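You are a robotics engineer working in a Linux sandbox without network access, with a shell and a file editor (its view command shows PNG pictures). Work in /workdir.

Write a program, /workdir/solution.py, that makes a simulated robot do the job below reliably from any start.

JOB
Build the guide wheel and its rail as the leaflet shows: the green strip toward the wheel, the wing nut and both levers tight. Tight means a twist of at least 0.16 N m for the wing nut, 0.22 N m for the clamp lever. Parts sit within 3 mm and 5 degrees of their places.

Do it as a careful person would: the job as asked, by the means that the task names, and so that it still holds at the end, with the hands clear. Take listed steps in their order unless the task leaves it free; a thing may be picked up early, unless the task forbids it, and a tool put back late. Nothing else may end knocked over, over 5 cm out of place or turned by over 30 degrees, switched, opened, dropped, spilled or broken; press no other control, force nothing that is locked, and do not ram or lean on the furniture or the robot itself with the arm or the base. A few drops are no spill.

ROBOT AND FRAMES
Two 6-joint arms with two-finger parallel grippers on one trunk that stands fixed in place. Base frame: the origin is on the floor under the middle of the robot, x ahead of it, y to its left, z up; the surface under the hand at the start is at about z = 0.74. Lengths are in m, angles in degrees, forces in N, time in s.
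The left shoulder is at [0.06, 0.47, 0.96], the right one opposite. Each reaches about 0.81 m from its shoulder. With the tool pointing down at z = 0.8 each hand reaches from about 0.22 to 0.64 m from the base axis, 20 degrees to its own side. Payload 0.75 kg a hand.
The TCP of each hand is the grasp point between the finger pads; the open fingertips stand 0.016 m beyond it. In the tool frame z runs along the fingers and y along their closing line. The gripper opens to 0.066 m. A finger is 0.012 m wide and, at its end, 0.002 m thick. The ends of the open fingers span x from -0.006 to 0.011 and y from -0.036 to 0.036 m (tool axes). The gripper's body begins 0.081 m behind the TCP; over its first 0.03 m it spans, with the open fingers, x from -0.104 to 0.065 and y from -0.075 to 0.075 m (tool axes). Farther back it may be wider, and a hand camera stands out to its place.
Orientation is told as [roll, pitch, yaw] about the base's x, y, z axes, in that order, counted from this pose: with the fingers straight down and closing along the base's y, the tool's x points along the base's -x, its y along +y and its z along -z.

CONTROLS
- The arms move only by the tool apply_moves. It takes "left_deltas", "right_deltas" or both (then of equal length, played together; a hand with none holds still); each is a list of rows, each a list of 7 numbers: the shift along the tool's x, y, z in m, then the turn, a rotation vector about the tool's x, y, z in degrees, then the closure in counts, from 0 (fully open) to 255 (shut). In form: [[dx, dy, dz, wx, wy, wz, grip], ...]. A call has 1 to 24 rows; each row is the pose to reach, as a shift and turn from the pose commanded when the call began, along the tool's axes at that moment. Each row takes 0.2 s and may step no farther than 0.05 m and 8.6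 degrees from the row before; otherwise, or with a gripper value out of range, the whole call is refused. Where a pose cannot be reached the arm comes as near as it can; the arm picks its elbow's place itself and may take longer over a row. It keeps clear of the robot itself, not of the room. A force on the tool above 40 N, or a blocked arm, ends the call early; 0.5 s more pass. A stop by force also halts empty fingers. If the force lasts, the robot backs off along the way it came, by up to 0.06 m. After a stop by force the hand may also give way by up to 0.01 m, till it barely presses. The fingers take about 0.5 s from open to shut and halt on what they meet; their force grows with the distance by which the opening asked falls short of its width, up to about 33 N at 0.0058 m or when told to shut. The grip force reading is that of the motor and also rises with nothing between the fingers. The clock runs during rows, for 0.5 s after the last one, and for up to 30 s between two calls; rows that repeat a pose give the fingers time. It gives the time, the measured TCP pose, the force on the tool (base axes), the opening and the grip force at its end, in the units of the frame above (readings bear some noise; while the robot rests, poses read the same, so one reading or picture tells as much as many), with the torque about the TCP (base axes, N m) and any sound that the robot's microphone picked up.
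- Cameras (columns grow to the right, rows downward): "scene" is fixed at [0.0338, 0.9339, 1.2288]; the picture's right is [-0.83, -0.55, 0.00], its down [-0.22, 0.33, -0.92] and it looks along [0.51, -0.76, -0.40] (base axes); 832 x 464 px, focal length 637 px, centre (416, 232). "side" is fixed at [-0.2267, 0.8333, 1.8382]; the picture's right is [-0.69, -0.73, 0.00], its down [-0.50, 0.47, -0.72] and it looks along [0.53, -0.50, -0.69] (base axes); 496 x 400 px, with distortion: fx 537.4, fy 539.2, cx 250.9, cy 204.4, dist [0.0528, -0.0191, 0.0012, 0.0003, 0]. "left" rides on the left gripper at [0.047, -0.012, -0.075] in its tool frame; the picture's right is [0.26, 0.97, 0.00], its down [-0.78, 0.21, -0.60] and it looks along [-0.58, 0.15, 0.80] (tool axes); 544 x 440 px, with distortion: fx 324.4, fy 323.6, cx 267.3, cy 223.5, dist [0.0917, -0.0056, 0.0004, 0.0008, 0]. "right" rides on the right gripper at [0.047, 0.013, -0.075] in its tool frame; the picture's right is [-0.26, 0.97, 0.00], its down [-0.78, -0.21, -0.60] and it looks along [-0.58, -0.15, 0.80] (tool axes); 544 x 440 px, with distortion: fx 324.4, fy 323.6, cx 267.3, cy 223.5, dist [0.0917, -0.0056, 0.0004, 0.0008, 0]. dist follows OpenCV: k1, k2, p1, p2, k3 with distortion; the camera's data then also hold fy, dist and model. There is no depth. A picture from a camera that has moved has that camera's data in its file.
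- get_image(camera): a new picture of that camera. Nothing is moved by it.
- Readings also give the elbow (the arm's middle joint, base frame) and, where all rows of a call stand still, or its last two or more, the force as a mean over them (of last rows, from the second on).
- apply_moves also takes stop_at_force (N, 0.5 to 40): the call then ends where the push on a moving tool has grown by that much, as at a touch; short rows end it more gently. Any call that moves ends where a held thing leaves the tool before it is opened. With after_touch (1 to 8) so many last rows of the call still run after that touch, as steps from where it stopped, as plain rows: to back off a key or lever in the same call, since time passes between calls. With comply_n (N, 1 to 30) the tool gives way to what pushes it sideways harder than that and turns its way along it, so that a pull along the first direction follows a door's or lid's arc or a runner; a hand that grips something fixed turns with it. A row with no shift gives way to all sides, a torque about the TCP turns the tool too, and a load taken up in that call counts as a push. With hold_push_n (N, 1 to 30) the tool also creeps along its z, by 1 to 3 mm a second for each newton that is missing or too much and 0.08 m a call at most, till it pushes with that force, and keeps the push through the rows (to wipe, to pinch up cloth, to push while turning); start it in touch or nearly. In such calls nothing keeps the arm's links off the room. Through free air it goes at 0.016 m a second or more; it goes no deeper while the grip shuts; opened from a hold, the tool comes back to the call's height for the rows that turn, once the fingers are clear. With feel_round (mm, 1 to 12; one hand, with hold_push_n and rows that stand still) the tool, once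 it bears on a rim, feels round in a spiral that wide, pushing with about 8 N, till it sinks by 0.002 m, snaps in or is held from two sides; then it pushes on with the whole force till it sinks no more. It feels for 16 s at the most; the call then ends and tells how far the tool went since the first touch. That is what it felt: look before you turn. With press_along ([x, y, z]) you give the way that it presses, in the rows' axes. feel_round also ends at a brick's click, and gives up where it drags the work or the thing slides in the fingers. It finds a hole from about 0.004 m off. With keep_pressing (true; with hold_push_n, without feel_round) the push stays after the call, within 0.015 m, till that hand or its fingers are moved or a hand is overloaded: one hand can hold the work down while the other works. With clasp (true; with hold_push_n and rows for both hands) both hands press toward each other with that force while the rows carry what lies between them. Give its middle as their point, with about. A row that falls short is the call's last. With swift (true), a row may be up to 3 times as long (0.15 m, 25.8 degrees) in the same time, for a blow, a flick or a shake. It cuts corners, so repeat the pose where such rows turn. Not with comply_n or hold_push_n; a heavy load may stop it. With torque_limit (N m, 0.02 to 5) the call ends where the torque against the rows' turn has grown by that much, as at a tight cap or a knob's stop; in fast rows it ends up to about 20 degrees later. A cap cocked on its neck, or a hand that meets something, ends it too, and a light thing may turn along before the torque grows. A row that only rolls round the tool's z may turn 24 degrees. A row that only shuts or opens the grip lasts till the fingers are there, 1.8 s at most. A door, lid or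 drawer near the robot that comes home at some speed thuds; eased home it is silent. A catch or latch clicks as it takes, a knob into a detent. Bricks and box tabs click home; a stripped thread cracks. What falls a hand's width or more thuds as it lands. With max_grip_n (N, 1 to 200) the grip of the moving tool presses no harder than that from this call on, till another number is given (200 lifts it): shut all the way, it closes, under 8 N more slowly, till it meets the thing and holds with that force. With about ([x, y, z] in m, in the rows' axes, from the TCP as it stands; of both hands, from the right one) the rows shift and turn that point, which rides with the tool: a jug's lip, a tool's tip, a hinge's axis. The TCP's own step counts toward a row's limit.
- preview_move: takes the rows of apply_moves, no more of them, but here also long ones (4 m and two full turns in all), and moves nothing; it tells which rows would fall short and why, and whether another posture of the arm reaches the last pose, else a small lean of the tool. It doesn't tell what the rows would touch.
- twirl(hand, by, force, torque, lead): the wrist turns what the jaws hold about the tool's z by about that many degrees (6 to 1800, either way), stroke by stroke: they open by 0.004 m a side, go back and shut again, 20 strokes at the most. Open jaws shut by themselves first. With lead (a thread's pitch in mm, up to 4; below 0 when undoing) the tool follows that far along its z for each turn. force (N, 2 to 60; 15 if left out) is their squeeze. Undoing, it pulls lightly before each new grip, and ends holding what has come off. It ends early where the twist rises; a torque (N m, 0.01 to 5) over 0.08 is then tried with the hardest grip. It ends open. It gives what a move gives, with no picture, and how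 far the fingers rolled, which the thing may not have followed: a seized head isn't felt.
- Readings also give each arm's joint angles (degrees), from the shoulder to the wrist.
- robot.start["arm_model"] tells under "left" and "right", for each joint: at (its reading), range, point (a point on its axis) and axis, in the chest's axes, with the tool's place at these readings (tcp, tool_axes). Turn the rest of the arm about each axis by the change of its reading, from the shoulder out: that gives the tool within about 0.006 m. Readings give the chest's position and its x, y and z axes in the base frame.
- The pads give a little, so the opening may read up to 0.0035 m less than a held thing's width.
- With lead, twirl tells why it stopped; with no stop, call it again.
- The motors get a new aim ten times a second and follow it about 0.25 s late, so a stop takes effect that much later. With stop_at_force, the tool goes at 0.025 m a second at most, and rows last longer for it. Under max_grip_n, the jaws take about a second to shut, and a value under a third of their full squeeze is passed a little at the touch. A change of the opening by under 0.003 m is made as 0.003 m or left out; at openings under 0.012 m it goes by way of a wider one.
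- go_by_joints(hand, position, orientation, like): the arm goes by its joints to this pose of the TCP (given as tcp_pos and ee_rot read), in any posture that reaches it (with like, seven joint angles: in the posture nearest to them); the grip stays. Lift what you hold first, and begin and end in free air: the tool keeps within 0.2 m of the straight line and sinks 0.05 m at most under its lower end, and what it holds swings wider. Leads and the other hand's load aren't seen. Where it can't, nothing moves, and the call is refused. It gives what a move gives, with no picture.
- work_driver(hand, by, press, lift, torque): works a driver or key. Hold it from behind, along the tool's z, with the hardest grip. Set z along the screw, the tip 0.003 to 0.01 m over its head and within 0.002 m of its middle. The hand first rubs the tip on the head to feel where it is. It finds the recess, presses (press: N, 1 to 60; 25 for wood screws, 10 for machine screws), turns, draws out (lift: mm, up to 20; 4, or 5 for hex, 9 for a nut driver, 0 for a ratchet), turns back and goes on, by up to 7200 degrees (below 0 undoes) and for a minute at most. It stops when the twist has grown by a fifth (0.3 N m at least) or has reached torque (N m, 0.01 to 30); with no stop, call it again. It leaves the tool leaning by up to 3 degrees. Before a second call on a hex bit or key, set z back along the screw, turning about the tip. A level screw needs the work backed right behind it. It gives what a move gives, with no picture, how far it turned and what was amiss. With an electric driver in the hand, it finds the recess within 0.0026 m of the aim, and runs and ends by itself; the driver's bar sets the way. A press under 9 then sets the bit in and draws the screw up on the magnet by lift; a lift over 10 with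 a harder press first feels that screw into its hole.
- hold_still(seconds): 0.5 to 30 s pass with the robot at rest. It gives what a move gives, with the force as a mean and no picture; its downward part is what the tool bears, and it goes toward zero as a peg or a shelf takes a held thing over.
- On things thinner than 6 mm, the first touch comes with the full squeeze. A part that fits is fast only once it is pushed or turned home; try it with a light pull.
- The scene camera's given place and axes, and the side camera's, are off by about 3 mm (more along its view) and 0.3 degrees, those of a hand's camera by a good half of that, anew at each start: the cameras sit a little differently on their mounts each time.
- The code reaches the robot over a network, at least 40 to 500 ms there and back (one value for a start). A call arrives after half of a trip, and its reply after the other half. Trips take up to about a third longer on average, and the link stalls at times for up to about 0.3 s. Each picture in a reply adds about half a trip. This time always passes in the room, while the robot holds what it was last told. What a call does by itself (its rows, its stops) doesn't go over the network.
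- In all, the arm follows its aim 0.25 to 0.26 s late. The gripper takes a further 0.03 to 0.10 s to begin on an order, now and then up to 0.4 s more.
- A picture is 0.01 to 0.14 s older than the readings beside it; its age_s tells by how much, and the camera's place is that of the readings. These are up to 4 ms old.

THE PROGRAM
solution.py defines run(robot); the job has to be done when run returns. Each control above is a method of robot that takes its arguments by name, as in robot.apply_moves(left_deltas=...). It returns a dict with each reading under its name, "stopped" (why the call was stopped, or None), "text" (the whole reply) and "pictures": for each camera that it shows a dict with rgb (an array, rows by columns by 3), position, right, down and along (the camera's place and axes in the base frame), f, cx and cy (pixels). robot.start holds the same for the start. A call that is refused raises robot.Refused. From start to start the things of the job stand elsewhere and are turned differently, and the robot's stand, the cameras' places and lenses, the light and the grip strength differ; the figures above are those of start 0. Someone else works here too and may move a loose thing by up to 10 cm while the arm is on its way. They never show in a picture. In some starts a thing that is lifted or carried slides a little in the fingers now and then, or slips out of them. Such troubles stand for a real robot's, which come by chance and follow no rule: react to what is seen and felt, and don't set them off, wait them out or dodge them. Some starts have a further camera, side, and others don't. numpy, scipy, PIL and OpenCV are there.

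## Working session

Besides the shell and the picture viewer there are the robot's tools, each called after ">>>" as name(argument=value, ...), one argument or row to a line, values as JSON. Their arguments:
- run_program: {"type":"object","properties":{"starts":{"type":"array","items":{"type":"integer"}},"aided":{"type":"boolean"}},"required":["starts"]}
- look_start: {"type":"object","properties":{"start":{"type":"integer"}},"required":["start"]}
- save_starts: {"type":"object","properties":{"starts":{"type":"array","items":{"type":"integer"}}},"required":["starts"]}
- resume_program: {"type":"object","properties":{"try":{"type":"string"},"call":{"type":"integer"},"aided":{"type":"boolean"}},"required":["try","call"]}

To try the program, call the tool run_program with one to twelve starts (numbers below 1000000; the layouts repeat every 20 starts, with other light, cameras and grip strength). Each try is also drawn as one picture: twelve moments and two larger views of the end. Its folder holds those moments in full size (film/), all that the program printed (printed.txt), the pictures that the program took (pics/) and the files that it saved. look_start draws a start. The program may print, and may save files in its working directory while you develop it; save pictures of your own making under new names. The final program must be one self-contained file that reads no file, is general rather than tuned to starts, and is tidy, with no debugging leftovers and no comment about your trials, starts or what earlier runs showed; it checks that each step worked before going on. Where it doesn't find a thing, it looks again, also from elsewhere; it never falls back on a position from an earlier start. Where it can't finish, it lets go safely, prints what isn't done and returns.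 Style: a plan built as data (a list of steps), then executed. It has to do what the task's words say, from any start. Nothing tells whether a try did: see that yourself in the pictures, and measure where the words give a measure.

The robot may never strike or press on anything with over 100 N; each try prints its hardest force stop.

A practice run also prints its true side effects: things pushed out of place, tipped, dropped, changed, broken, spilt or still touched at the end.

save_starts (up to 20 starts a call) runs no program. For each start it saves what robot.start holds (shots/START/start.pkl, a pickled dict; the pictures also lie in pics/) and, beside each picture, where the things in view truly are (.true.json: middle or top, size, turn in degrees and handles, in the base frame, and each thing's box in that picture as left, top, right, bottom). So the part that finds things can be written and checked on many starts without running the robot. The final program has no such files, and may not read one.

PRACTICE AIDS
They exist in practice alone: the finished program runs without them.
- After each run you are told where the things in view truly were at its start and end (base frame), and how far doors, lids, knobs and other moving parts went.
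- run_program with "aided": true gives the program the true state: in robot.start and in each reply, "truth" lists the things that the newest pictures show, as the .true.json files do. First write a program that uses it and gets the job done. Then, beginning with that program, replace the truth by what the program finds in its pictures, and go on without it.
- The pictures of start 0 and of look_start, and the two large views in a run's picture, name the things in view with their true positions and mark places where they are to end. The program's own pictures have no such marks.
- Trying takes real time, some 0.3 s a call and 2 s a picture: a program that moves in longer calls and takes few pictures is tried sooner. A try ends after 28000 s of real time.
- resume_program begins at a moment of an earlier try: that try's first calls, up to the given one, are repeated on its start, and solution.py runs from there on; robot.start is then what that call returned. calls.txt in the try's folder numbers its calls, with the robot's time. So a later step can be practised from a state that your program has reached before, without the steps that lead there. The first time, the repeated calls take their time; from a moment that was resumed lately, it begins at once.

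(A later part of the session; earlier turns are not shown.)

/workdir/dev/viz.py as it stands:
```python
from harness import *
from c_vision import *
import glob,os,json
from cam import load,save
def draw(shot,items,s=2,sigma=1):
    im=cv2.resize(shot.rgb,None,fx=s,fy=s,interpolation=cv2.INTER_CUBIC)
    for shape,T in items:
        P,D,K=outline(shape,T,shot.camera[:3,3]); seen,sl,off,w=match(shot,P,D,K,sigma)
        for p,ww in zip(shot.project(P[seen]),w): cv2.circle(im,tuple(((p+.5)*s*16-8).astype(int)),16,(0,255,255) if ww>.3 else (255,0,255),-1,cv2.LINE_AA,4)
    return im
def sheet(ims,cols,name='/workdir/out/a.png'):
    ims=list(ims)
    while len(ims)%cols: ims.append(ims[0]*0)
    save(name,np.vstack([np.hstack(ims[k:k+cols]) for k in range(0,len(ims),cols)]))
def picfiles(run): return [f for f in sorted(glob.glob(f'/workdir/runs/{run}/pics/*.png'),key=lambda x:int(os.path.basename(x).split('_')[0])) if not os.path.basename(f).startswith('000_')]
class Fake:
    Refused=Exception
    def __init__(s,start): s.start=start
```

```bash
cd /workdir; ls runs | tail -14 | tr '\n' ' '; grep TROUBLE runs/051_*/log.txt | sed 's/runs.051_start//; s/.log.txt//' | cut -c1-230; cat dev/st; cat dev/lg; cat dev/pics.py
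```

```text
047_start58 047_start59 051_start200 051_start201 051_start202 051_start203 051_start205 051_start207 051_start208 051_start210 051_start211 051_start213 051_start214 051_start218 200:TROUBLE n739 tighten the wing nut stopped in row 3 (left hand): the force on the tool passed its limit at 56 N (the readings are from after the stop); the commanded pose is now the measured one < move:255 roll:198 turn_nut:81 
200:TROUBLE n776 tighten the wing nut stopped in row 3 (left hand): the force on the tool passed its limit at 57 N (the readings are from after the stop); the commanded pose is now the measured one < move:255 roll:198 turn_nut:81 
200:TROUBLE n1052 put the rail on the studs stopped in row 4 (right hand): the held thing left the tool; the commanded pose is now the measured one < move:255 send:263 play:268 take_rail:78 fit_rail:124
200:TROUBLE n1480 start the right lever the lever has slid too far in the fingers < check_hold:48 check_holds:206 check_holds:84 enter:219 start_thread:35
201:TROUBLE n338 put the tyre on the axle the tyre has slipped out < check_hold:33 check_holds:206 check_holds:84 enter:219 thread:260
201:TROUBLE n1109 put the rail on the studs stopped in row 5 (left hand): the held thing left the tool; the commanded pose is now the measured one < move:255 send:263 play:268 fit_rail:125 attempt:74
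201:TROUBLE n1243 start the left lever go_by_joints was refused: it found no way there; nothing moved < call:243 call:19 order:122 leg:134 climb:147
202:TROUBLE n914 put the rail on the studs the rail does not lie on its sleeves < check_rail:112 fit_rail:128 attempt:74
202:TROUBLE n1264 start the right lever the lever has slid too far in the fingers < check_hold:48 check_holds:206 check_holds:84 enter:219 start_thread:35
202:TROUBLE n1347 start the right lever the lever has slid too far in the fingers < check_hold:48 check_holds:206 check_holds:84 enter:219 start_thread:35
202:TROUBLE n1434 start the right lever the lever has slid too far in the fingers < check_hold:48 check_holds:206 check_holds:84 enter:219 start_thread:35
202:TROUBLE n1522 start the right lever the lever has slid too far in the fingers < check_hold:48 check_holds:206 check_holds:84 enter:219 start_thread:35
202:TROUBLE n1610 start the right lever the lever has slid too far in the fingers < check_hold:48 check_holds:206 check_holds:84 enter:219 start_thread:35
208:TROUBLE n894 put a sleeve on the left stud stopped in row 4 (left hand): the held thing left the tool; the commanded pose is now the measured one < move:255 send:263 play:268 play:184 slide:187
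208:TROUBLE n1172 start the left lever the fingers do not get round the lever < come_to:79 take:103 fetch:191 start_thread:30 attempt:74
208:TROUBLE n1227 start the left lever the fingers do not get round the lever < come_to:79 take:103 fetch:191 start_thread:30 attempt:74
208:TROUBLE n1282 start the left lever the fingers do not get round the lever < come_to:79 take:103 fetch:191 start_thread:30 attempt:74
208:TROUBLE n1337 start the left lever the fingers do not get round the lever < come_to:79 take:103 fetch:191 start_thread:30 attempt:74
208:TROUBLE n1392 start the left lever the fingers do not get round the lever < come_to:79 take:103 fetch:191 start_thread:30 attempt:74
208:TROUBLE n2080 tighten the left lever a lever does not get tight on its seat < turn_lever:148 attempt:74
210:TROUBLE n981 put the rail on the studs stopped in row 4 (right hand): the held thing left the tool; the commanded pose is now the measured one < move:255 send:263 play:268 take_rail:78 fit_rail:124
210:TROUBLE n1542 start the right lever stopped in row 4 (right hand): the held thing left the tool; the commanded pose is now the measured one < move:255 send:263 play:268 play:184 slide:187
211:TROUBLE n917 start the left lever the hand has no room with the part as it is held < enter:221 start_thread:35 attempt:74
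213:TROUBLE n228 put the disc on the axle stopped in row 4 (left hand): the held thing left the tool; the commanded pose is now the measured one < move:255 send:263 play:268 play:184 slide:187
218:TROUBLE n420 put the bearing on the axle the bearing is not where it was < check_lying:26 come_to:75 take:103 fetch:191 thread:257
#!/bin/bash
# st RUN STEP [skip] [count] [grep]
a=$(grep -n "^STEP $2 " /workdir/runs/$1/log.txt | head -1 | cut -d: -f1); a=$((a+${3:-0}))
/workdir/dev/lg $1 $a,$((a+${4:-60})) | sed 's/stopped \(in row [0-9]* \)\?(\(left\|right\) hand): the force on the tool passed[^<]*/\1FORCE /; s/ sd \[[^]]*\]//; s/ w 0\.0/ w/' | grep -E "${5:-.}" | cut -c1-165
#!/bin/bash
# compact log view: lg RUN [sed range]
sed 's/ T \[[^]]*\]//; s/  */ /g; s/\[ /[/g; s/ \]/]/g' /workdir/runs/$1/log.txt | sed -n "${2:-1,\$}p" | cut -c1-200
import sys,pickle,cv2,numpy as np
from viz import sheet
P=pickle.load(open('/workdir/runs/'+sys.argv[1]+'/pics.pkl','rb')); a=sys.argv[2:]
P=[p if p.ndim==3 else cv2.imdecode(p,1) for p in P]
cols=int(a[0]); sc=float(a[1]); idx=[j for x in a[2:] for j in (range(int(x.split('-')[0]),min(int(x.split('-')[1])+1,len(P))) if '-' in x else [int(x)])] or range(len(P))
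sheet([cv2.resize(P[i],None,fx=sc,fy=sc,interpolation=cv2.INTER_AREA if sc<1 else cv2.INTER_CUBIC) for i in idx],cols)
```

```bash
cd /workdir && awk '/^STEP 15/,/^STEP 16/' runs/051_start208/log.txt | grep -v '^go travel' | cut -c1-210 | head -90
```

```text
STEP 15 start the left lever cpu 143
PLAN lever left 6.6 ('right', False, 32, array([407., -57., 758.]))
   glance s155 1 0.00
   glance s156 1 0.04
   see 97 s157 lying lever 0.76/96 [ 0.5 -0.5  0.2] [-0.3 -0.3 -0. ] sd [0.25 0.2  0.55] at [ 581.1 -594.9  756.9] yaw 94
jaws       r n1127 t1425 tcp [ 593.7 -586.5  833.7] err [-0.9 -0.6 -1.7] [-0.1  0.3  0.1] F [-4.6, 0.4, 1.0] T [0.08, -0.13, -0.02] w 0.0555 
come_to    r n1128 t1427 tcp [ 594.3 -593.2  777.5] err [0.4 0.2 1.6] [-0.2  0.1 -0.1] F [1.4, -0.6, 3.9] T [-0.01, 0.23, -0.03] w 0.0555 
   see 98 s158 lying lever 0.68/132 [-0.7 -0.8  0.1] [-0.2 -0.4 -0.2] sd [0.12 0.15 0.4 ] at [ 580.9 -595.2  756.7] yaw 94
come_to    r n1131 t1429 tcp [ 593.  -593.7  765.5] err [-0.7 -0.  -3.4] [0.  0.2 0.3] F [4.2, -1.2, 2.4] T [0.13, 0.27, -0.03] w 0.0555 
settle     r n1132 t1430 tcp [ 593.  -593.5  763.6] err [-0.7  0.1  1.7] [0.  0.  0.3] F [2.7, -0.3, 3.4] T [0.12, 0.32, -0.06] w 0.0555 
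jaws       r n1133 t1432 tcp [ 593.1 -593.5  762.8] err [-0.6  0.1  0.9] [-0.1  0.1  0.2] F [-10.1, 2.3, 4.6] T [-0.03, -0.32, 0.02] w 0.0309 
lift       r n1134 t1433 tcp [ 592.9 -591.9  788.7] err [-0.2  1.6 -4. ] [0.1 0.4 0. ] F [2.7, -0.8, -8.1] T [-0.08, -0.25, 0.05] w 0.0309  part [ 580.6 -593.5   42.7]
   see 99 s159 hold lever 0.75/87 [-1.1  1.5 -0.4] [-0.1  0.4  1.3] sd [0.1  0.24 0.36] at [ 580.8 -593.3  784.7] yaw 94
carry      r n1137 t1441 tcp [ 488.7 -279.6  835.8] err [  76.3 -234.4   43.4] [  0.   -0.2 -25.6] F [-6.9, -4.6, -1.2] T [0.11, -0.25, 0.12] w 0.0309  part [ 479.1 -287.5   91.3]
carry      r n1138 t1446 tcp [412.2 -44.3 793.7] err [-0.2  0.9  1.3] [-0.   0.2  0.2] F [1.3, 0.9, 3.9] T [-0.22, 0.22, -0.02] w 0.0309  part [407.  -55.7  49.2]
   see 100 s160 hold lever 0.60/87 [-0.   0.7  0.4] [0.  0.1 0. ] sd [0.2  0.14 0.35] at [407.  -55.6 788.9] yaw 154
lay        r n1141 t1449 tcp [412.5 -45.2 770.5] err [0.3 0.8 0.1] [-0.2  0.1 -0. ] F [0.5, 1.6, 3.2] T [-0.29, 0.13, 0.02] w 0.0309  part [407.4 -56.4  25.7]
lay        r n1142 t1451 tcp [412.  -46.3 762.2] err [-0.3 -0.2  0.8] [-0.2  0.1  0.1] F [-3.2, -2.8, 7.4] T [-0.22, 0.15, -0.03] w 0.0309  part [406.9 -57.4  17.3]
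go relax r n1143 [ 52.  53. -26.  -7.  62. -11.] [ 0.42 -0.04  0.78] |F| 11 
jaws       r n1144 t1453 tcp [411.8 -46.6 762.2] err [-0.2 -0.3 -0. ] [-0.1  0.1 -0. ] F [2.3, 2.6, -0.7] T [-0.05, 0.03, -0.02] w 0.0408  part [406.7 -57.8  17.3]
release    r n1145 t1455 tcp [406.4 -43.9 833.8] err [ 0.9  0.3 -2. ] [-0.3  0.  -0.1] F [1.7, 2.2, -7.5] T [0.2, -0.21, 0.03] w 0.0408 
jaws       r n1146 t1457 tcp [406.7 -42.2 836.4] err [1.2 2.1 0.6] [0.  0.1 0. ] F [11.6, 14.7, -4.4] T [-0.21, 0.21, -0.07] w 0.066 
   see 101 s161 lying lever 0.79/106 [0.6 0.2 0.2] [ 0.1  0.2 -1. ] sd [0.2  0.18 0.54] at [407.  -57.3 756.5] yaw 154
PLAN lever left 3.7 ('left', (10, 55, 0, -90), 32, False)
   glance s162 1 0.04
   see 102 s163 lying lever 0.64/103 [-3.4 -0.2 -0.8] [-0.5  0.9  0.7] sd [0.18 0.23 0.73] at [406.5 -56.4 757.2] yaw 154
jaws       l n1162 t1480 tcp [428.   -3.6 816.5] err [ 1.8  2.  -1.1] [0.1 0.3 0.5] F [2.0, -2.1, 3.1] T [0.05, 0.19, -0.2] w 0.0495 
come_to    l n1163 t1482 tcp [412.1 -41.5 773.4] err [-1.4  0.3  1.3] [-0.   0.2 -0.1] F [-11.6, 10.1, 5.0] T [0.12, 0.18, -0.28] w 0.0495 
   see 103 s164 lying lever 0.65/130 [ 1.1 -7.8  1.3] [0.3 0.9 0.4] sd [0.1  0.07 0.28] at [406.8 -55.4 757.6] yaw 154
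come_to    l n1166 t1484 tcp [412.5 -41.6 764.2] err [-0.9 -0.8 -2.4] [-0.   0.4 -0. ] F [13.8, -11.9, -8.5] T [-0.06, 0.25, -0.08] w 0.0495 
settle     l n1167 t1485 tcp [413.  -43.3 762.5] err [-0.3 -2.6  2.8] [-0.5  0.1 -0.1] F [-9.9, 10.3, 6.8] T [0.15, 0.18, -0.24] w 0.0498 
settle     l n1168 t1486 tcp [413.8 -43.4 761.9] err [ 0.5 -2.7  2.2] [-0.5  0.3  0.6] F [6.5, -7.4, 5.3] T [0.38, 0.33, -0.26] w 0.0492 
settle     l n1169 t1487 tcp [413.9 -42.6 761.5] err [ 0.6 -1.9  1.8] [-0.8  0.9  1.2] F [10.9, -12.0, 4.6] T [0.41, 0.07, 0.08] w 0.0489 
settle     l n1170 t1488 tcp [413.7 -42.7 761.8] err [ 0.3 -2.   2.2] [-1.   0.6  0.6] F [5.2, -6.7, 3.2] T [0.34, -0.12, 0.24] w 0.0495 
settle     l n1171 t1488 tcp [413.6 -42.7 761.8] err [ 0.3 -1.9  2.2] [-1.2  0.6  0.6] F [8.8, -9.2, 6.0] T [0.43, 0.07, 0.1] w 0.0492 
settle     l n1172 t1489 tcp [413.4 -42.5 762.1] err [ 0.  -1.8  2.5] [-1.4  0.7  0.7] F [9.4, -11.4, 4.6] T [0.44, 0.27, -0.1] w 0.0489 
TROUBLE n1172 start the left lever the fingers do not get round the lever < come_to:79 take:103 fetch:191 start_thread:30 attempt:74
go relax l n1173 [-44.  56. -22. -58.  42. -71.] [ 0.42 -0.05  0.79] |F| 5 
jaws       l n1174 t1491 tcp [413.4 -42.7 762.5] err [ 0.1 -0.2  0.4] [-0.1 -0.1 -0.1] F [3.2, -3.6, -2.4] T [0.08, -0.1, -0.08] w 0.0417 
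release    l n1175 t1494 tcp [419.6  -4.3 818.2] err [ 0.4 -1.9 -2.1] [-0.1  0.3  0.2] F [11.8, -9.9, -7.5] T [-0.08, -0.12, 0.32] w 0.0417 
jaws       l n1176 t1495 tcp [418.3  -3.4 817.5] err [-0.9 -1.  -2.8] [ 0.2  0.4 -0.2] F [8.3, -7.0, -7.0] T [-0.09, -0.17, 0.31] w 0.0657 
   find lever 0.80*0.85 [408. -56. 757.] yaw 154 tilt 97
   find lever 0.62*0.30 [423. -19. 757.] yaw -25 tilt 91
PLAN lever left 3.7 ('left', (10, 55, 0, -90), 32, False)
   glance s168 1 0.00
   see 104 s169 lying lever 0.60/105 [-3.6 -0.2 -0.8] [-0.8  0.1  0.3] sd [0.19 0.26 0.76] at [406.8 -56.2 757.2] yaw 153
jaws       l n1217 t1546 tcp [428.6  -1.1 813.7] err [ 0.4  2.7 -2.8] [0.1 0.4 0.7] F [-4.6, 2.5, 2.1] T [-0.1, -0.03, 0.12] w 0.0495 
come_to    l n1218 t1548 tcp [414.1 -40.1 770.2] err [ 0.1  1.7 -1.3] [ 0.2 -0.1 -0. ] F [-10.8, 10.1, 5.6] T [0.11, 0.14, -0.3] w 0.0495 
   see 105 s170 lying lever 0.69/129 [ 2.3 -9.9  2. ] [0.8 1.1 0.1] sd [0.09 0.06 0.23] at [407.5 -55.1 757.3] yaw 154
come_to    l n1221 t1550 tcp [412.9 -41.6 764.6] err [-1.1 -1.2 -1.8] [-0.2  0.2 -0.2] F [11.7, -11.7, -8.4] T [-0.05, 0.27, -0.09] w 0.0495 
settle     l n1222 t1551 tcp [413.9 -42.8 763.2] err [-0.1 -2.4  3.7] [-0.6 -0.2 -0.1] F [-6.9, 5.6, 7.1] T [0.12, 0.17, -0.25] w 0.0495 
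settle     l n1223 t1552 tcp [414.1 -42.4 762.9] err [ 0.  -2.   3.5] [-0.4  0.1  0.2] F [-10.4, 7.9, 6.8] T [0.07, -0.14, 0.24] w 0.0495 
settle     l n1224 t1553 tcp [414.3 -41.9 762.8] err [ 0.2 -1.5  3.3] [-0.6  0.2  0.3] F [1.6, -3.4, 6.8] T [0.26, -0.12, 0.22] w 0.0492 
settle     l n1225 t1554 tcp [414.4 -42.9 762.8] err [ 0.4 -2.5  3.4] [-0.9  0.3  0.5] F [-3.5, 3.4, 9.3] T [0.33, 0.36, -0.26] w 0.0495 
settle     l n1226 t1555 tcp [414.2 -42.5 762.6] err [ 0.2 -2.1  3.2] [-1.1  0.7  1. ] F [10.6, -10.7, 8.0] T [0.51, 0.37, -0.29] w 0.0489 
settle     l n1227 t1555 tcp [414.2 -42.7 762.8] err [ 0.2 -2.3  3.4] [-1.4  0.6  0.9] F [2.1, -2.6, 8.8] T [0.39, 0.05, 0.05] w 0.0495 
TROUBLE n1227 start the left lever the fingers do not get round the lever < come_to:79 take:103 fetch:191 start_thread:30 attempt:74
go relax l n1228 [-44.  56. -22. -59.  41. -70.] [ 0.43 -0.05  0.79] |F| 5 
jaws       l n1229 t1557 tcp [414.2 -42.8 763.1] err [-0.1 -0.1  0.3] [-0.1  0.1 -0. ] F [2.8, -4.0, -1.7] T [0.08, -0.03, -0.09] w 0.0417 
release    l n1230 t1560 tcp [419.5  -3.3 819.6] err [ 0.4 -0.9 -1.4] [0.  0.4 0.1] F [11.2, -10.8, -7.5] T [-0.07, -0.12, 0.29] w 0.0417 
jaws       l n1231 t1561 tcp [418.9  -2.4 819.9] err [-0.2 -0.  -1.1] [ 0.2  0.3 -0. ] F [11.8, -8.5, -7.3] T [-0.07, 0.12, -0.01] w 0.0657 
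   find lever 0.79*0.88 [407. -56. 757.] yaw 153 tilt 97
   find lever 0.61*0.30 [423. -19. 757.] yaw -25 tilt 91
PLAN lever left 3.7 ('left', (10, 55, 0, -90), 32, False)
   glance s174 1 0.00
   see 106 s175 lying lever 0.57/105 [-3.6  0.3 -0.8] [-0.6  0.   0.4] sd [0.19 0.27 0.76] at [406.9 -56.  757.2] yaw 153
jaws       l n1272 t1614 tcp [429.3  -1.3 814.1] err [ 1.2  2.1 -2.1] [-0.1  0.4  0.3] F [-2.6, 3.3, 4.0] T [0.12, 0.09, -0.24] w 0.0495 
come_to    l n1273 t1616 tcp [411.2 -40.5 771.6] err [-3.   1.1  0.1] [ 0.1  0.3 -0. ] F [-10.2, 10.4, 5.4] T [0.11, 0.15, -0.3] w 0.0495 
   see 107 s176 lying lever 0.66/133 [  2.5 -10.9   2.2] [ 0.7  1.4 -0.1] sd [0.09 0.06 0.24] at [407.6 -54.7 757. ] yaw 154
come_to    l n1276 t1619 tcp [413.6 -40.5 765. ] err [-0.6 -0.5 -1.2] [-0.   0.2 -0.1] F [12.1, -11.4, -8.1] T [-0.06, 0.19, -0.11] w 0.0495 
settle     l n1277 t1620 tcp [415.3 -43.7 763.6] err [ 1.1 -3.7  4.3] [-0.6 -0.1  0.1] F [-9.4, 9.3, 8.0] T [0.19, 0.1, -0.13] w 0.0498 
settle     l n1278 t1620 tcp [415.3 -43.7 763.1] err [ 1.1 -3.7  3.9] [-0.8  0.4  0.6] F [7.3, -7.0, 7.8] T [0.48, 0.35, -0.28] w 0.0492 
settle     l n1279 t1621 tcp [414.5 -41.7 762.9] err [ 0.3 -1.7  3.7] [-0.9  0.1  0.2] F [10.3, -12.0, -2.1] T [0.2, 0.3, -0.19] w 0.0492 
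settle     l n1280 t1622 tcp [414.5 -41.5 763. ] err [ 0.3 -1.5  3.8] [-0.9  0.2  0.4] F [-3.0, 2.5, 9.1] T [0.31, -0.14, 0.21] w 0.0492 
settle     l n1281 t1623 tcp [414.3 -42.  762.8] err [ 0.2 -2.   3.6] [-1.2  0.4  0.5] F [1.1, -2.8, 10.6] T [0.43, 0.19, 0.0] w 0.0495 
settle     l n1282 t1624 tcp [414.6 -41.8 762.9] err [ 0.4 -1.8  3.6] [-1.5  0.6  0.6] F [4.8, -4.4, 11.0] T [0.52, 0.4, -0.2] w 0.0492 
TROUBLE n1282 start the left lever the fingers do not get round the lever < come_to:79 take:103 fetch:191 start_thread:30 attempt:74
go relax l n1283 [-44.  55. -21. -59.  41. -69.] [ 0.43 -0.04  0.79] |F| 1 
jaws       l n1284 t1626 tcp [414.6 -42.  763.2] err [-0.  -0.2  0.4] [-0.2  0.1  0.1] F [3.0, -3.7, -2.2] T [0.07, -0.03, -0.07] w 0.0417 
release    l n1285 t1628 tcp [418.3  -1.4 820.3] err [-0.8  0.  -0.8] [0.  0.4 0.1] F [11.7, -9.9, -6.9] T [-0.09, -0.14, 0.28] w 0.0417 
jaws       l n1286 t1630 tcp [417.8  -0.8 820.8] err [-1.4  0.6 -0.3] [ 0.1  0.3 -0. ] F [10.6, -9.8, -7.3] T [-0.07, 0.06, 0.01] w 0.0657 
   find lever 0.80*0.86 [408. -54. 757.] yaw 154 tilt 97
   find lever 0.61*0.32 [424. -17. 757.] yaw -25 tilt 91
PLAN lever left 3.7 ('left', (10, 55, 0, -90), 32, False)
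   glance s180 1 0.00
   see 108 s181 lying lever 0.57/103 [-3.3  0.2 -0.5] [-0.5 -0.2  0.4] sd [0.2  0.26 0.77] at [407.5 -54.1 757.2] yaw 153
jaws       l n1327 t1682 tcp [429.4   0.4 814.3] err [ 0.9  1.6 -2.2] [0.1 0.5 0.7] F [-5.6, 4.5, 3.1] T [-0.04, 0.0, 0.04] w 0.0495 
come_to    l n1328 t1684 tcp [413.9 -40.  771.2] err [-0.8 -0.4 -0.4] [-0.2 -0.3  0. ] F [-11.7, 10.7, 4.3] T [0.09, -0.25, 0.04] w 0.0495 
   see 109 s182 lying lever 0.64/129 [ 2.3 -8.9  1.6] [ 0.5  1.3 -0.3] sd [0.09 0.07 0.29] at [408.1 -52.9 757. ] yaw 154
come_to    l n1331 t1686 tcp [413.1 -37.  763.9] err [-1.5  1.2 -2.1] [ 0.   0.5 -0. ] F [12.5, -11.4, -9.0] T [-0.1, 0.24, -0.13] w 0.0495 
```

```bash
cd /workdir/dev && python3 pics.py 051_start208 2 1.2 102 103 105 107 && awk '/^STEP 15/,/^STEP 16/' ../runs/051_start208/log.txt | grep -v '^go travel' | cut -c1-210 | tail -n +110 | grep -v settle | head -60
```

```text
TROUBLE n1392 start the left lever the fingers do not get round the lever < come_to:79 take:103 fetch:191 start_thread:30 attempt:74
go relax l n1393 [-44.  56. -22. -59.  42. -70.] [ 0.43 -0.04  0.79] |F| 3 
jaws       l n1394 t1761 tcp [415.5 -40.8 762.8] err [-0.1 -0.4  0.3] [-0.3 -0.1 -0.1] F [4.1, -2.7, -2.4] T [0.06, -0.1, -0.03] w 0.0417 
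release    l n1395 t1763 tcp [419.8   0.9 818.6] err [-1.4  1.2 -2.1] [-0. -0. -0.] F [11.9, -10.7, -8.0] T [0.01, -0.2, 0.23] w 0.0417 
jaws       l n1396 t1764 tcp [419.4   1.7 817.9] err [-1.7  2.  -2.8] [ 0.2  0.  -0.1] F [7.8, -6.7, -7.3] T [-0.08, -0.07, 0.21] w 0.0657 
   find lever 0.79*0.85 [410. -54. 757.] yaw 154 tilt 97
   find lever 0.60*0.29 [426. -17. 757.] yaw -25 tilt 91
PLAN lever left 3.7 ('left', (10, 55, 0, -90), 32, False)
   glance s192 1 0.00
   see 112 s193 lying lever 0.57/103 [-3.2  0.3 -0.8] [-0.9 -0.3  0.3] sd [0.19 0.26 0.77] at [408.9 -54.5 757.1] yaw 153
jaws       l n1437 t1818 tcp [431.4   0.7 813.5] err [ 0.9  2.  -2.5] [0.1 0.4 0.5] F [-6.7, 5.4, 2.6] T [-0.04, -0.23, 0.19] w 0.0498 
come_to    l n1438 t1820 tcp [414.3 -41.9 772.9] err [-1.9 -1.9  1.5] [ 0.  -0.2 -0. ] F [-11.5, 9.7, 4.1] T [0.06, -0.09, -0.11] w 0.0498 
   see 113 s194 lying lever 0.68/130 [ 3.2 -6.8  1.7] [1.  1.7 0.4] sd [0.09 0.07 0.27] at [410.  -52.8 757.5] yaw 154
come_to    l n1441 t1822 tcp [416.4 -37.  764.6] err [-0.3  1.1 -1.8] [-0.1  0.3  0. ] F [13.8, -13.1, -8.3] T [-0.09, 0.23, -0.1] w 0.0498 
jaws       l n1443 t1825 tcp [418.8 -38.7 761.1] err [ 2.2 -0.6  1.7] [-0.4 -0.3  0.2] F [-11.1, 10.8, 6.1] T [-0.11, -0.14, 0.28] w 0.0309 
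lift       l n1444 t1826 tcp [420.  -35.7 788.9] err [ 1.2  3.  -4.9] [0.4 0.4 0.1] F [10.3, -10.2, -8.2] T [-0.12, -0.14, 0.28] w 0.0309  part [413.4 -50.8  45.8]
   see 114 s195 hold lever 0.56/92 [ 0.  -0.1 -1.2] [ 0.3  0.5 -0.7] sd [0.24 0.09 0.36] at [413.7 -50.4 785.3] yaw 153
carry      l n1447 t1834 tcp [631.1   8.5 862.8] err [-0.8  0.1  4.8] [ 0.2  0.2 -0.3] F [1.7, -1.9, 4.1] T [0.08, 0.25, 0.21] w 0.0309  part [635.7   6.4 107.1]
carry      l n1448 t1835 tcp [630.2   9.  850.3] err [-1.7  0.7 -7.6] [ 0.6  0.6 -0.2] F [-7.8, 7.1, 4.5] T [0.13, 0.25, 0.22] w 0.0309  part [634.7   7.1  94.7]
   see 115 s196 hold lever 0.71/92 [0.4 0.3 0.2] [-0.1  0.1  0. ] sd [0.35 0.25 0.07] at [634.9   7.  834.4] yaw 70
enter      l n1451 t1838 tcp [631.2   8.7 846. ] err [-0.8  0.3 -3.9] [ 0.2  0.6 -0. ] F [-1.0, 1.0, 3.5] T [0.13, 0.22, 0.21] w 0.0309  part [635.7   6.7  90.4]
enter      l n1452 t1840 tcp [631.9   9.3 839.9] err [-0.   0.9 -4. ] [0.4 0.4 0. ] F [-5.0, 4.1, 3.9] T [0.16, 0.21, 0.22] w 0.0309  part [636.5   7.4  84.3]
enter      l n1453 t1840 tcp [631.5   9.3 835.3] err [-0.4  0.9 -3.6] [ 0.7  0.5 -0.1] F [-13.4, 14.2, 4.3] T [0.0, -0.01, 0.01] w 0.0309  part [636.1   7.4  79.7]
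sink       l n1454 t1842 tcp [634.9   7.1 835.4] err [ 2.9 -1.3  7.5] [-0.1 -0.2  0. ] F [-13.5, 13.1, 6.7] T [0.05, 0.19, 0.17] w 0.0309  part [639.6   5.   79.9]
go relax l n1456 [-43.  63. -42.  50.  23. -69.] [0.64 0.02 0.85] |F| 10 
FEEL left [-4.2  1.6 -5.7] it sank and bears again, or is held from two sides; the comm then [-4.17  1.66 -5.72]
start_thread l n1457 t1854 tcp [632.5  11.1 829.5] err [-1.2  0.7  1.6] [ 0.3 -0.4 -0.3] F [-16.2, 10.2, 6.2] T [-0.23, -0.56, 0.21] w 0.0309  part [635.6   7.1  73.9]
start_thread l n1458 t1856 tcp [632.1  11.5 829.8] err [-1.5  1.1 -7.7] [ 0.8  0.1 -0.2] F [8.3, -6.4, -13.6] T [-0.42, -0.54, 0.28] w 0.0309  part [635.1   7.6  74.2]
go relax l n1459 [-34.  62. -42. -44.  22.  43.] [0.64 0.02 0.86] |F| 16 
jaws       l n1460 t1858 tcp [631.8  11.1 830.1] err [-0.3 -0.4  0.3] [-0.1 -0.1 -0.3] F [6.8, -3.8, -3.5] T [0.07, -0.08, 0.07] w 0.042  part [634.8   7.2  74.5]
release    l n1461 t1860 tcp [602.6  49.3 879.5] err [ 0.8 -0.7  1.1] [ 0.   0.  -0.1] F [15.9, -8.5, -6.8] T [0.08, 0.14, -0.29] w 0.042 
jaws       l n1462 t1861 tcp [603.  50. 879.] err [1.2 0.  0.5] [ 0.1 -0.   0.1] F [14.6, -6.8, -7.1] T [-0.08, 0.23, -0.19] w 0.066 
   see 116 s197 post lever 0.69/108 [-0.1  0.1  0.8] [-0.5  0.1 -0.2] sd [0.29 0.29 0.19] at [636.2   6.4 813.7] yaw 41 #11 of [75 73 45 49 44 44 47 46 49 52 52 75]
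checkpoint s15 1465
STEP 16 tighten the left lever cpu 231
```

View /workdir/out/a.png

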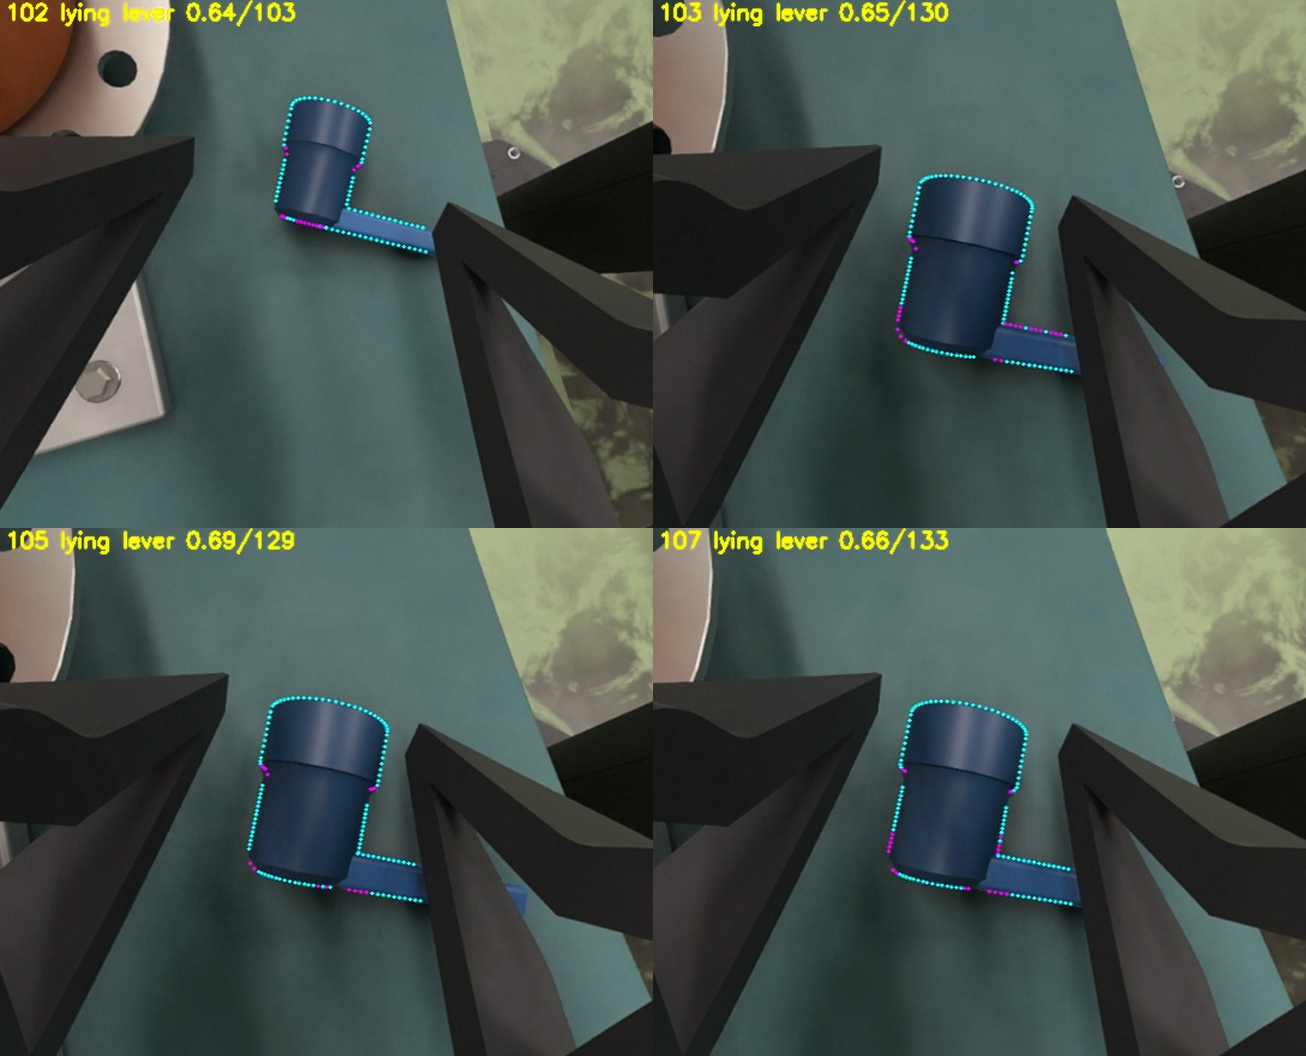

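```bash
cd /workdir && awk '/^STEP 16/,0' runs/051_start208/log.txt | grep -v '^go travel' | grep -E 'see|TROUBLE|STOP' | cut -c1-200; awk '/^STEP 16/,0' runs/051_start208/log.txt | grep '^crank' | awk 'NR<=100' | cut -c1-110
```

```text
   see 117 s198 post lever 0.81/94 [-0.   0.1  0.6] [-0.4  0.5  0.2] sd [0.34 0.23 0.34] at [636.2   6.8 813.9] yaw 41
   see 118 s199 post lever 0.85/96 [ -0.   0. -57.] [-0.2  0.5 -0.4] sd [0.34 0.23 0.38] at [636.4   6.8 813.5] yaw -16 #10 of [47 42 42 31 39 38 40 47 47 48 81 48]
   see 119 s200 post lever 0.77/95 [ -0.    0.1 -64.8] [-0.2  0.5 -0.5] sd [0.35 0.25 0.37] at [636.5   6.8 813. ] yaw -81 #10 of [40 38 40 49 30 32 34 37 40 42 73 41]
   see 120 s201 post lever 0.82/96 [-0.   0.1 65.7] [-0.5  0.5 -0.7] sd [0.36 0.25 0.36] at [636.2   6.8 812.4] yaw -15 #2 of [44 46 79 47 44 41 37 29 39 35 39 39]
   see 121 s202 post lever 0.77/95 [-0.   0.  -4.8] [-0.2  0.3 -0.2] sd [0.37 0.25 0.39] at [636.5   6.7 812.2] yaw -20
   see 122 s203 post lever 0.81/94 [-0. -0. -2.] [-0.2  0.5 -0.1] sd [0.36 0.25 0.4 ] at [636.4   6.8 812.1] yaw -22
   see 123 s204 post lever 0.82/94 [-0.1 -0.  -2. ] [-0.2  0.4 -1.2] sd [0.36 0.25 0.4 ] at [636.4   6.7 810.9] yaw -24
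   see 124 s205 post lever 0.83/96 [-0.   0.  10.9] [-0.4  0.4 -2.3] sd [0.35 0.24 0.39] at [636.2   6.8 808.6] yaw -13
   see 125 s206 post lever 0.83/97 [ -0.1   0.  -11.4] [-0.3  0.2  0. ] sd [0.35 0.25 0.38] at [636.4   6.6 808.6] yaw -24
   see 126 s207 post lever 0.82/95 [ -0.1  -0.  -19.9] [-0.3  0.6 -0.3] sd [0.34 0.25 0.39] at [636.3   6.9 808.3] yaw -44 #11 of [47 45 43 53 53 32 38 35 40 42 58 78]
TROUBLE n2080 tighten the left lever a lever does not get tight on its seat < turn_lever:148 attempt:74
crank_round l n1478 t1881 tcp [635.3  58.7 870.6] err [ 0.2  3.  -8.6] [0.4 0.3 0.2] F [6.9, -4.2, 2.1] T [0.2
crank_round l n1479 t1883 tcp [635.9  56.5 867.6] err [0.8 0.7 0.4] [0.2 0.1 0.1] F [-5.7, 2.9, 2.9] T [0.23, 
crank_round l n1480 t1884 tcp [635.9  56.2 859.4] err [0.8 0.5 0.2] [ 0.3  0.1 -0. ] F [-9.4, 6.3, 2.9] T [0.1
crank n1481 aim  110 at  112 r 42/46 lean 42 d 10 z -2.3 twist 0.10 [-6.8  3.4  1.5]
crank n1482 aim   90 at   90 r 46/46 lean 48 d 10 z 0.7 twist 0.01 [ 1.7 -1.4  3.6]
crank n1483 aim   70 at   68 r 44/43 lean 54 d 10 z 2.7 twist -0.06 [-18.1  12.5   3.8]
crank n1484 aim   50 at   51 r 49/46 lean 57 d 1 z 3.5 twist 0.02 [-18.2  11.5   3.7]
crank n1485 aim   30 at   34 r 44/40 lean 57 d -5 z 2.6 twist 0.07 [ 27.7 -16.4  -6.5]
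crank n1486 aim   10 at    4 r 41/40 lean 57 d -5 z 4.1 twist -0.07 [-20.6  15.1   2.6]
crank n1487 aim  -10 at  -18 r 44/40 lean 57 d -5 z 2.6 twist -0.10 [-1.9  1.6  2.4]
crank n1488 aim  -30 at  -32 r 42/40 lean 57 d -5 z 2.9 twist -0.03 [ 24.9 -20.9  -5.7]
crank n1489 aim  -50 at  -51 r 50/46 lean 57 d 1 z 3.9 twist -0.05 [-0.2  0.1  2.8]
crank n1490 aim  -70 at  -69 r 46/43 lean 54 d 10 z 2.7 twist 0.02 [ 23.  -20.5  -7.5]
crank n1491 aim  -90 at  -87 r 49/46 lean 48 d 10 z 4.2 twist 0.17 [ 0.4 -1.  -7.4]
crank n1492 aim -110 at -104 r 48/46 lean 42 d 10 z 9.2 twist 0.32 [ 22.5 -21.4  -4.3]
crank n1493 aim -115 at -113 r 50/47 lean 40 d 10 z 2.1 twist 0.11 [ 22.2 -20.6  -5.5]
crank n1494 aim -135 at -131 r 50/48 lean 35 d 10 z 5.4 twist 0.13 [ 3.7 -3.9 -5.8]
crank n1495 aim -155 at -148 r 45/47 lean 32 d 10 z 11.4 twist 0.13 [ 8.3 -7.9 -4.2]
crank n1496 aim -175 at -173 r 46/49 lean 30 d 10 z 5.2 twist 0.04 [ 4.6 -3.9  3. ]
crank n1497 aim  165 at  169 r 47/48 lean 31 d 10 z -0.3 twist 0.06 [-3.5  3.4  2.3]
crank n1498 aim  145 at  146 r 43/47 lean 34 d 10 z 3.0 twist 0.02 [ 1.5 -1.1  4. ]
crank n1499 aim  125 at  126 r 45/48 lean 38 d 10 z -0.5 twist 0.03 [ 4.9 -3.5  3.1]
crank n1500 aim  105 at  107 r 45/46 lean 44 d 10 z -4.4 twist 0.11 [ 8.5 -6.5  1.8]
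crank n1501 aim   85 at   85 r 44/45 lean 50 d 10 z 0.9 twist -0.02 [-18.6  10.9   2.5]
crank n1502 aim   65 at   61 r 42/44 lean 55 d 8 z 3.0 twist -0.13 [-3.1  2.1  4. ]
crank n1503 aim   45 at   39 r 43/44 lean 57 d -1 z 2.2 twist -0.11 [-13.6   9.5   3.4]
crank n1504 aim   25 at   18 r 42/40 lean 57 d -5 z 8.6 twist -0.08 [ 18.8 -13.5  -6.1]
crank n1505 aim    5 at    3 r 41/40 lean 57 d -5 z 4.2 twist -0.02 [-18.4  14.3   2.9]
crank n1506 aim  -15 at  -23 r 43/40 lean 57 d -5 z 1.8 twist -0.10 [ 18.6 -15.5  -5.4]
crank n1507 aim  -35 at  -39 r 45/42 lean 57 d -3 z 1.5 twist -0.08 [ 15.5 -13.3  -5.8]
crank n1508 aim  -55 at  -60 r 48/45 lean 56 d 3 z -4.8 twist -0.19 [ 3.3 -1.6  3.1]
crank n1509 aim  -75 at  -78 r 47/44 lean 52 d 10 z -6.6 twist -0.17 [-0.1 -0.5 -6.6]
crank n1510 aim  -95 at  -93 r 50/46 lean 46 d 10 z -0.6 twist 0.13 [ 0.8 -2.2 -7.4]
crank n1511 aim -115 at -110 r 49/47 lean 40 d 10 z 0.4 twist 0.22 [ 1.2 -1.1 -6.6]
crank n1512 aim -135 at -129 r 49/48 lean 35 d 10 z 5.0 twist 0.19 [ 21.7 -19.1  -4.3]
crank n1513 aim -155 at -150 r 46/47 lean 32 d 10 z 5.1 twist 0.08 [-2.5  1.9 -5.3]
crank n1514 aim -175 at -172 r 48/49 lean 30 d 10 z 0.1 twist 0.05 [-17.3  11.7  -0.3]
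crank n1515 aim  165 at  167 r 48/48 lean 31 d 10 z -3.2 twist 0.04 [-19.9  14.9  -0.2]
crank n1516 aim  145 at  149 r 45/47 lean 34 d 10 z -7.0 twist 0.08 [12.3 -8.3  1.5]
crank n1517 aim  125 at  128 r 46/48 lean 38 d 10 z -5.2 twist 0.10 [10.5 -6.1  2.2]
crank n1518 aim  105 at  107 r 44/46 lean 44 d 10 z -1.9 twist 0.09 [ 5.  -3.4  3.4]
crank n1519 aim   85 at   82 r 42/45 lean 50 d 10 z 2.3 twist -0.15 [-19.2  10.4   3.2]
crank_round l n1520 t1928 tcp [661.5  40.4 858.9] err [-0.9 -4.2  2.5] [ 0.1 -0.3 -0.2] F [25.5, -16.5, -5.7] 
crank_round l n1521 t1929 tcp [660.3  42.4 887.9] err [-2.1 -2.2  1.6] [ 0.1  0.  -0. ] F [2.3, -2.0, -7.6] T 
crank_round l n1531 t1943 tcp [668.8  32.3 877.3] err [-1.2  0.1 -1. ] [-0.1  0.1 -0.3] F [3.8, -2.4, 4.5] T [
crank_round l n1532 t1944 tcp [668.9  32.6 864.9] err [-1.2  0.4 -1.4] [ 0.1  0.3 -0.1] F [-7.8, 5.2, 3.5] T [
crank_round l n1533 t1946 tcp [668.1  33.  854.8] err [-1.9  0.7 -3.5] [ 0.4  0.7 -0.1] F [-14.7, 8.5, 2.6] T 
crank n1534 aim   53 at   51 r 49/46 lean 60 d 7 z 4.3 twist -0.06 [-17.6  11.5   4.5]
crank n1535 aim   33 at   32 r 48/46 lean 57 d -5 z 3.8 twist -0.03 [-20.9  14.1   2.1]
crank n1536 aim   13 at   11 r 43/40 lean 57 d -5 z 7.9 twist -0.03 [ 8.3 -6.4 -5.3]
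crank n1537 aim   -7 at   -5 r 43/40 lean 57 d -5 z 2.9 twist 0.02 [-17.7  13.6   2.3]
crank n1538 aim  -27 at  -25 r 42/40 lean 57 d -5 z 3.7 twist 0.01 [ 24.5 -20.1  -5.5]
crank n1539 aim  -47 at  -44 r 48/46 lean 57 d 1 z 4.0 twist 0.04 [-19.4  17.6   2.4]
crank n1540 aim  -67 at  -62 r 42/43 lean 57 d 10 z 3.2 twist 0.16 [ 22.9 -21.1  -6.3]
crank n1541 aim  -87 at  -83 r 44/46 lean 51 d 10 z 3.0 twist 0.22 [ 21.1 -19.3  -5.9]
crank n1542 aim -107 at -103 r 45/46 lean 42 d 10 z 3.1 twist 0.19 [-19.3  17.    1.2]
crank n1543 aim -127 at -126 r 44/46 lean 39 d 10 z 2.4 twist 0.04 [ 21.7 -19.1  -4.8]
crank n1544 aim -147 at -146 r 47/49 lean 33 d 10 z 2.3 twist 0.03 [-9.7  7.1  2. ]
crank n1545 aim -167 at -168 r 42/46 lean 33 d 10 z 3.0 twist -0.01 [ 19.  -16.9  -3.2]
crank n1546 aim  173 at  170 r 48/49 lean 30 d 10 z 3.2 twist -0.04 [-20.4  14.    0.7]
crank n1547 aim  153 at  151 r 45/46 lean 33 d 10 z 2.0 twist -0.04 [ 25.7 -18.3  -2.9]
crank n1548 aim  133 at  127 r 47/46 lean 36 d 10 z 3.6 twist -0.17 [-19.2  13.3   0.1]
crank n1549 aim  113 at  108 r 48/46 lean 42 d 10 z 2.0 twist -0.22 [ 26.5 -17.9  -4.2]
crank n1550 aim   93 at   93 r 48/46 lean 48 d 10 z -3.2 twist 0.01 [-15.   10.    3.2]
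crank n1551 aim   73 at   70 r 46/43 lean 54 d 10 z 2.2 twist -0.12 [-20.5  12.2   2.8]
crank n1552 aim   53 at   51 r 50/46 lean 60 d 7 z 2.8 twist -0.06 [-15.8   9.6   4.2]
crank n1553 aim   33 at   32 r 49/46 lean 57 d -5 z 2.0 twist -0.03 [-20.1  13.1   2.2]
crank n1554 aim   13 at   26 r 47/40 lean 57 d -5 z 4.4 twist 0.18 [ 0.7  0.5 -6.8]
crank n1555 aim   -7 at   18 r 46/40 lean 57 d -5 z 4.5 twist 0.33 [0.2 2.3 1.7]
crank n1556 aim  -12 at   12 r 39/40 lean 57 d -5 z 5.7 twist 0.26 [ 28.2 -17.8  -4. ]
crank n1557 aim  -32 at  -16 r 37/42 lean 57 d -3 z 6.2 twist 0.17 [ 24.3 -17.8  -3. ]
crank n1558 aim  -52 at  -52 r 48/45 lean 57 d 3 z 14.7 twist 0.00 [-11.5  10.9  -1.3]
crank n1559 aim  -72 at  -68 r 43/44 lean 55 d 10 z 2.6 twist 0.17 [ 21.7 -19.7  -6.2]
crank n1560 aim  -92 at  -89 r 46/46 lean 49 d 10 z 1.5 twist 0.18 [ 1.9 -2.7 -6.7]
crank n1561 aim -112 at -111 r 44/46 lean 41 d 10 z -0.4 twist 0.04 [-13.2  12.    0.8]
crank n1562 aim -132 at -134 r 45/47 lean 37 d 10 z 0.6 twist -0.05 [ 13.2 -10.5  -4.8]
crank n1563 aim -152 at -154 r 46/48 lean 33 d 10 z 1.8 twist -0.03 [-12.3   9.6   0.7]
crank n1564 aim -172 at -172 r 48/47 lean 32 d 10 z -0.5 twist -0.01 [ 24.5 -19.7  -1.6]
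crank n1565 aim  168 at  168 r 47/48 lean 31 d 10 z 1.5 twist 0.00 [-21.1  13.4   0. ]
crank n1566 aim  148 at  150 r 48/46 lean 34 d 10 z -9.4 twist 0.03 [-8.4  5.8 -1.6]
crank n1567 aim  128 at  127 r 49/46 lean 38 d 10 z -2.1 twist -0.01 [-3.7  1.3  1.9]
crank n1568 aim  108 at  106 r 49/46 lean 44 d 10 z -3.1 twist -0.12 [ 5.7 -4.5  1.7]
crank n1569 aim   88 at   88 r 46/45 lean 50 d 10 z 1.7 twist 0.01 [-19.2  11.6   2.5]
crank n1570 aim   68 at   68 r 44/44 lean 56 d 9 z 1.6 twist -0.01 [-16.5  10.    3.4]
crank n1571 aim   48 at   48 r 46/46 lean 59 d 4 z 0.7 twist -0.01 [-19.   12.    2.3]
crank n1572 aim   28 at   28 r 45/44 lean 57 d -5 z 0.8 twist -0.01 [-18.5  12.2   1.3]
crank_round l n1573 t1989 tcp [674.   16.  865.7] err [1.8 2.1 3.7] [0.2 0.1 0.1] F [26.8, -16.7, -4.4] T [0.1
crank_round l n1574 t1990 tcp [674.5  16.7 894.9] err [2.4 2.8 2.9] [0.  0.2 0.4] F [3.1, -1.6, -6.9] T [-0.22
crank_round l n1582 t2003 tcp [657.9  -4.7 880.5] err [-0.9 -0.4 -5.4] [ 0.2  0.4 -0.2] F [-4.8, 2.8, 2.7] T [
crank_round l n1583 t2004 tcp [658.9  -4.3 875.6] err [ 0.  -0.   1.7] [ 0.1  0.4 -0.2] F [-4.7, 2.4, 2.7] T [
crank_round l n1584 t2005 tcp [659.   -3.7 865.7] err [ 0.1  0.6 -0.1] [-0.   0.2 -0.4] F [4.2, -3.6, 3.9] T [
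crank n1585 aim  -12 at    4 r 39/40 lean 57 d -5 z 0.5 twist 0.17 [14.7 -9.  -5.1]
crank n1586 aim  -32 at  -20 r 43/46 lean 57 d -5 z 3.6 twist 0.17 [-17.   17.    3.1]
crank n1587 aim  -52 at  -29 r 37/46 lean 57 d 4 z 8.8 twist 0.32 [ 24.8 -18.   -3.7]
crank n1588 aim  -57 at  -36 r 36/45 lean 56 d 6 z 9.5 twist 0.31 [ 18.6 -13.8  -3.4]
crank n1589 aim  -62 at  -44 r 34/44 lean 55 d 7 z 10.4 twist 0.31 [ 23.5 -18.6  -2.2]
crank n1590 aim  -67 at  -52 r 34/44 lean 55 d 9 z 11.1 twist 0.30 [-2.9  5.8 -1.7]
crank n1591 aim  -72 at  -56 r 33/43 lean 54 d 10 z 12.0 twist 0.34 [ 17.6 -12.8  -2.8]
crank n1592 aim  -77 at  -64 r 33/44 lean 52 d 10 z 11.9 twist 0.35 [ 21.5 -15.9  -2.6]
crank n1593 aim  -82 at  -71 r 33/45 lean 51 d 10 z 11.6 twist 0.38 [12.7 -9.1 -1.5]
```

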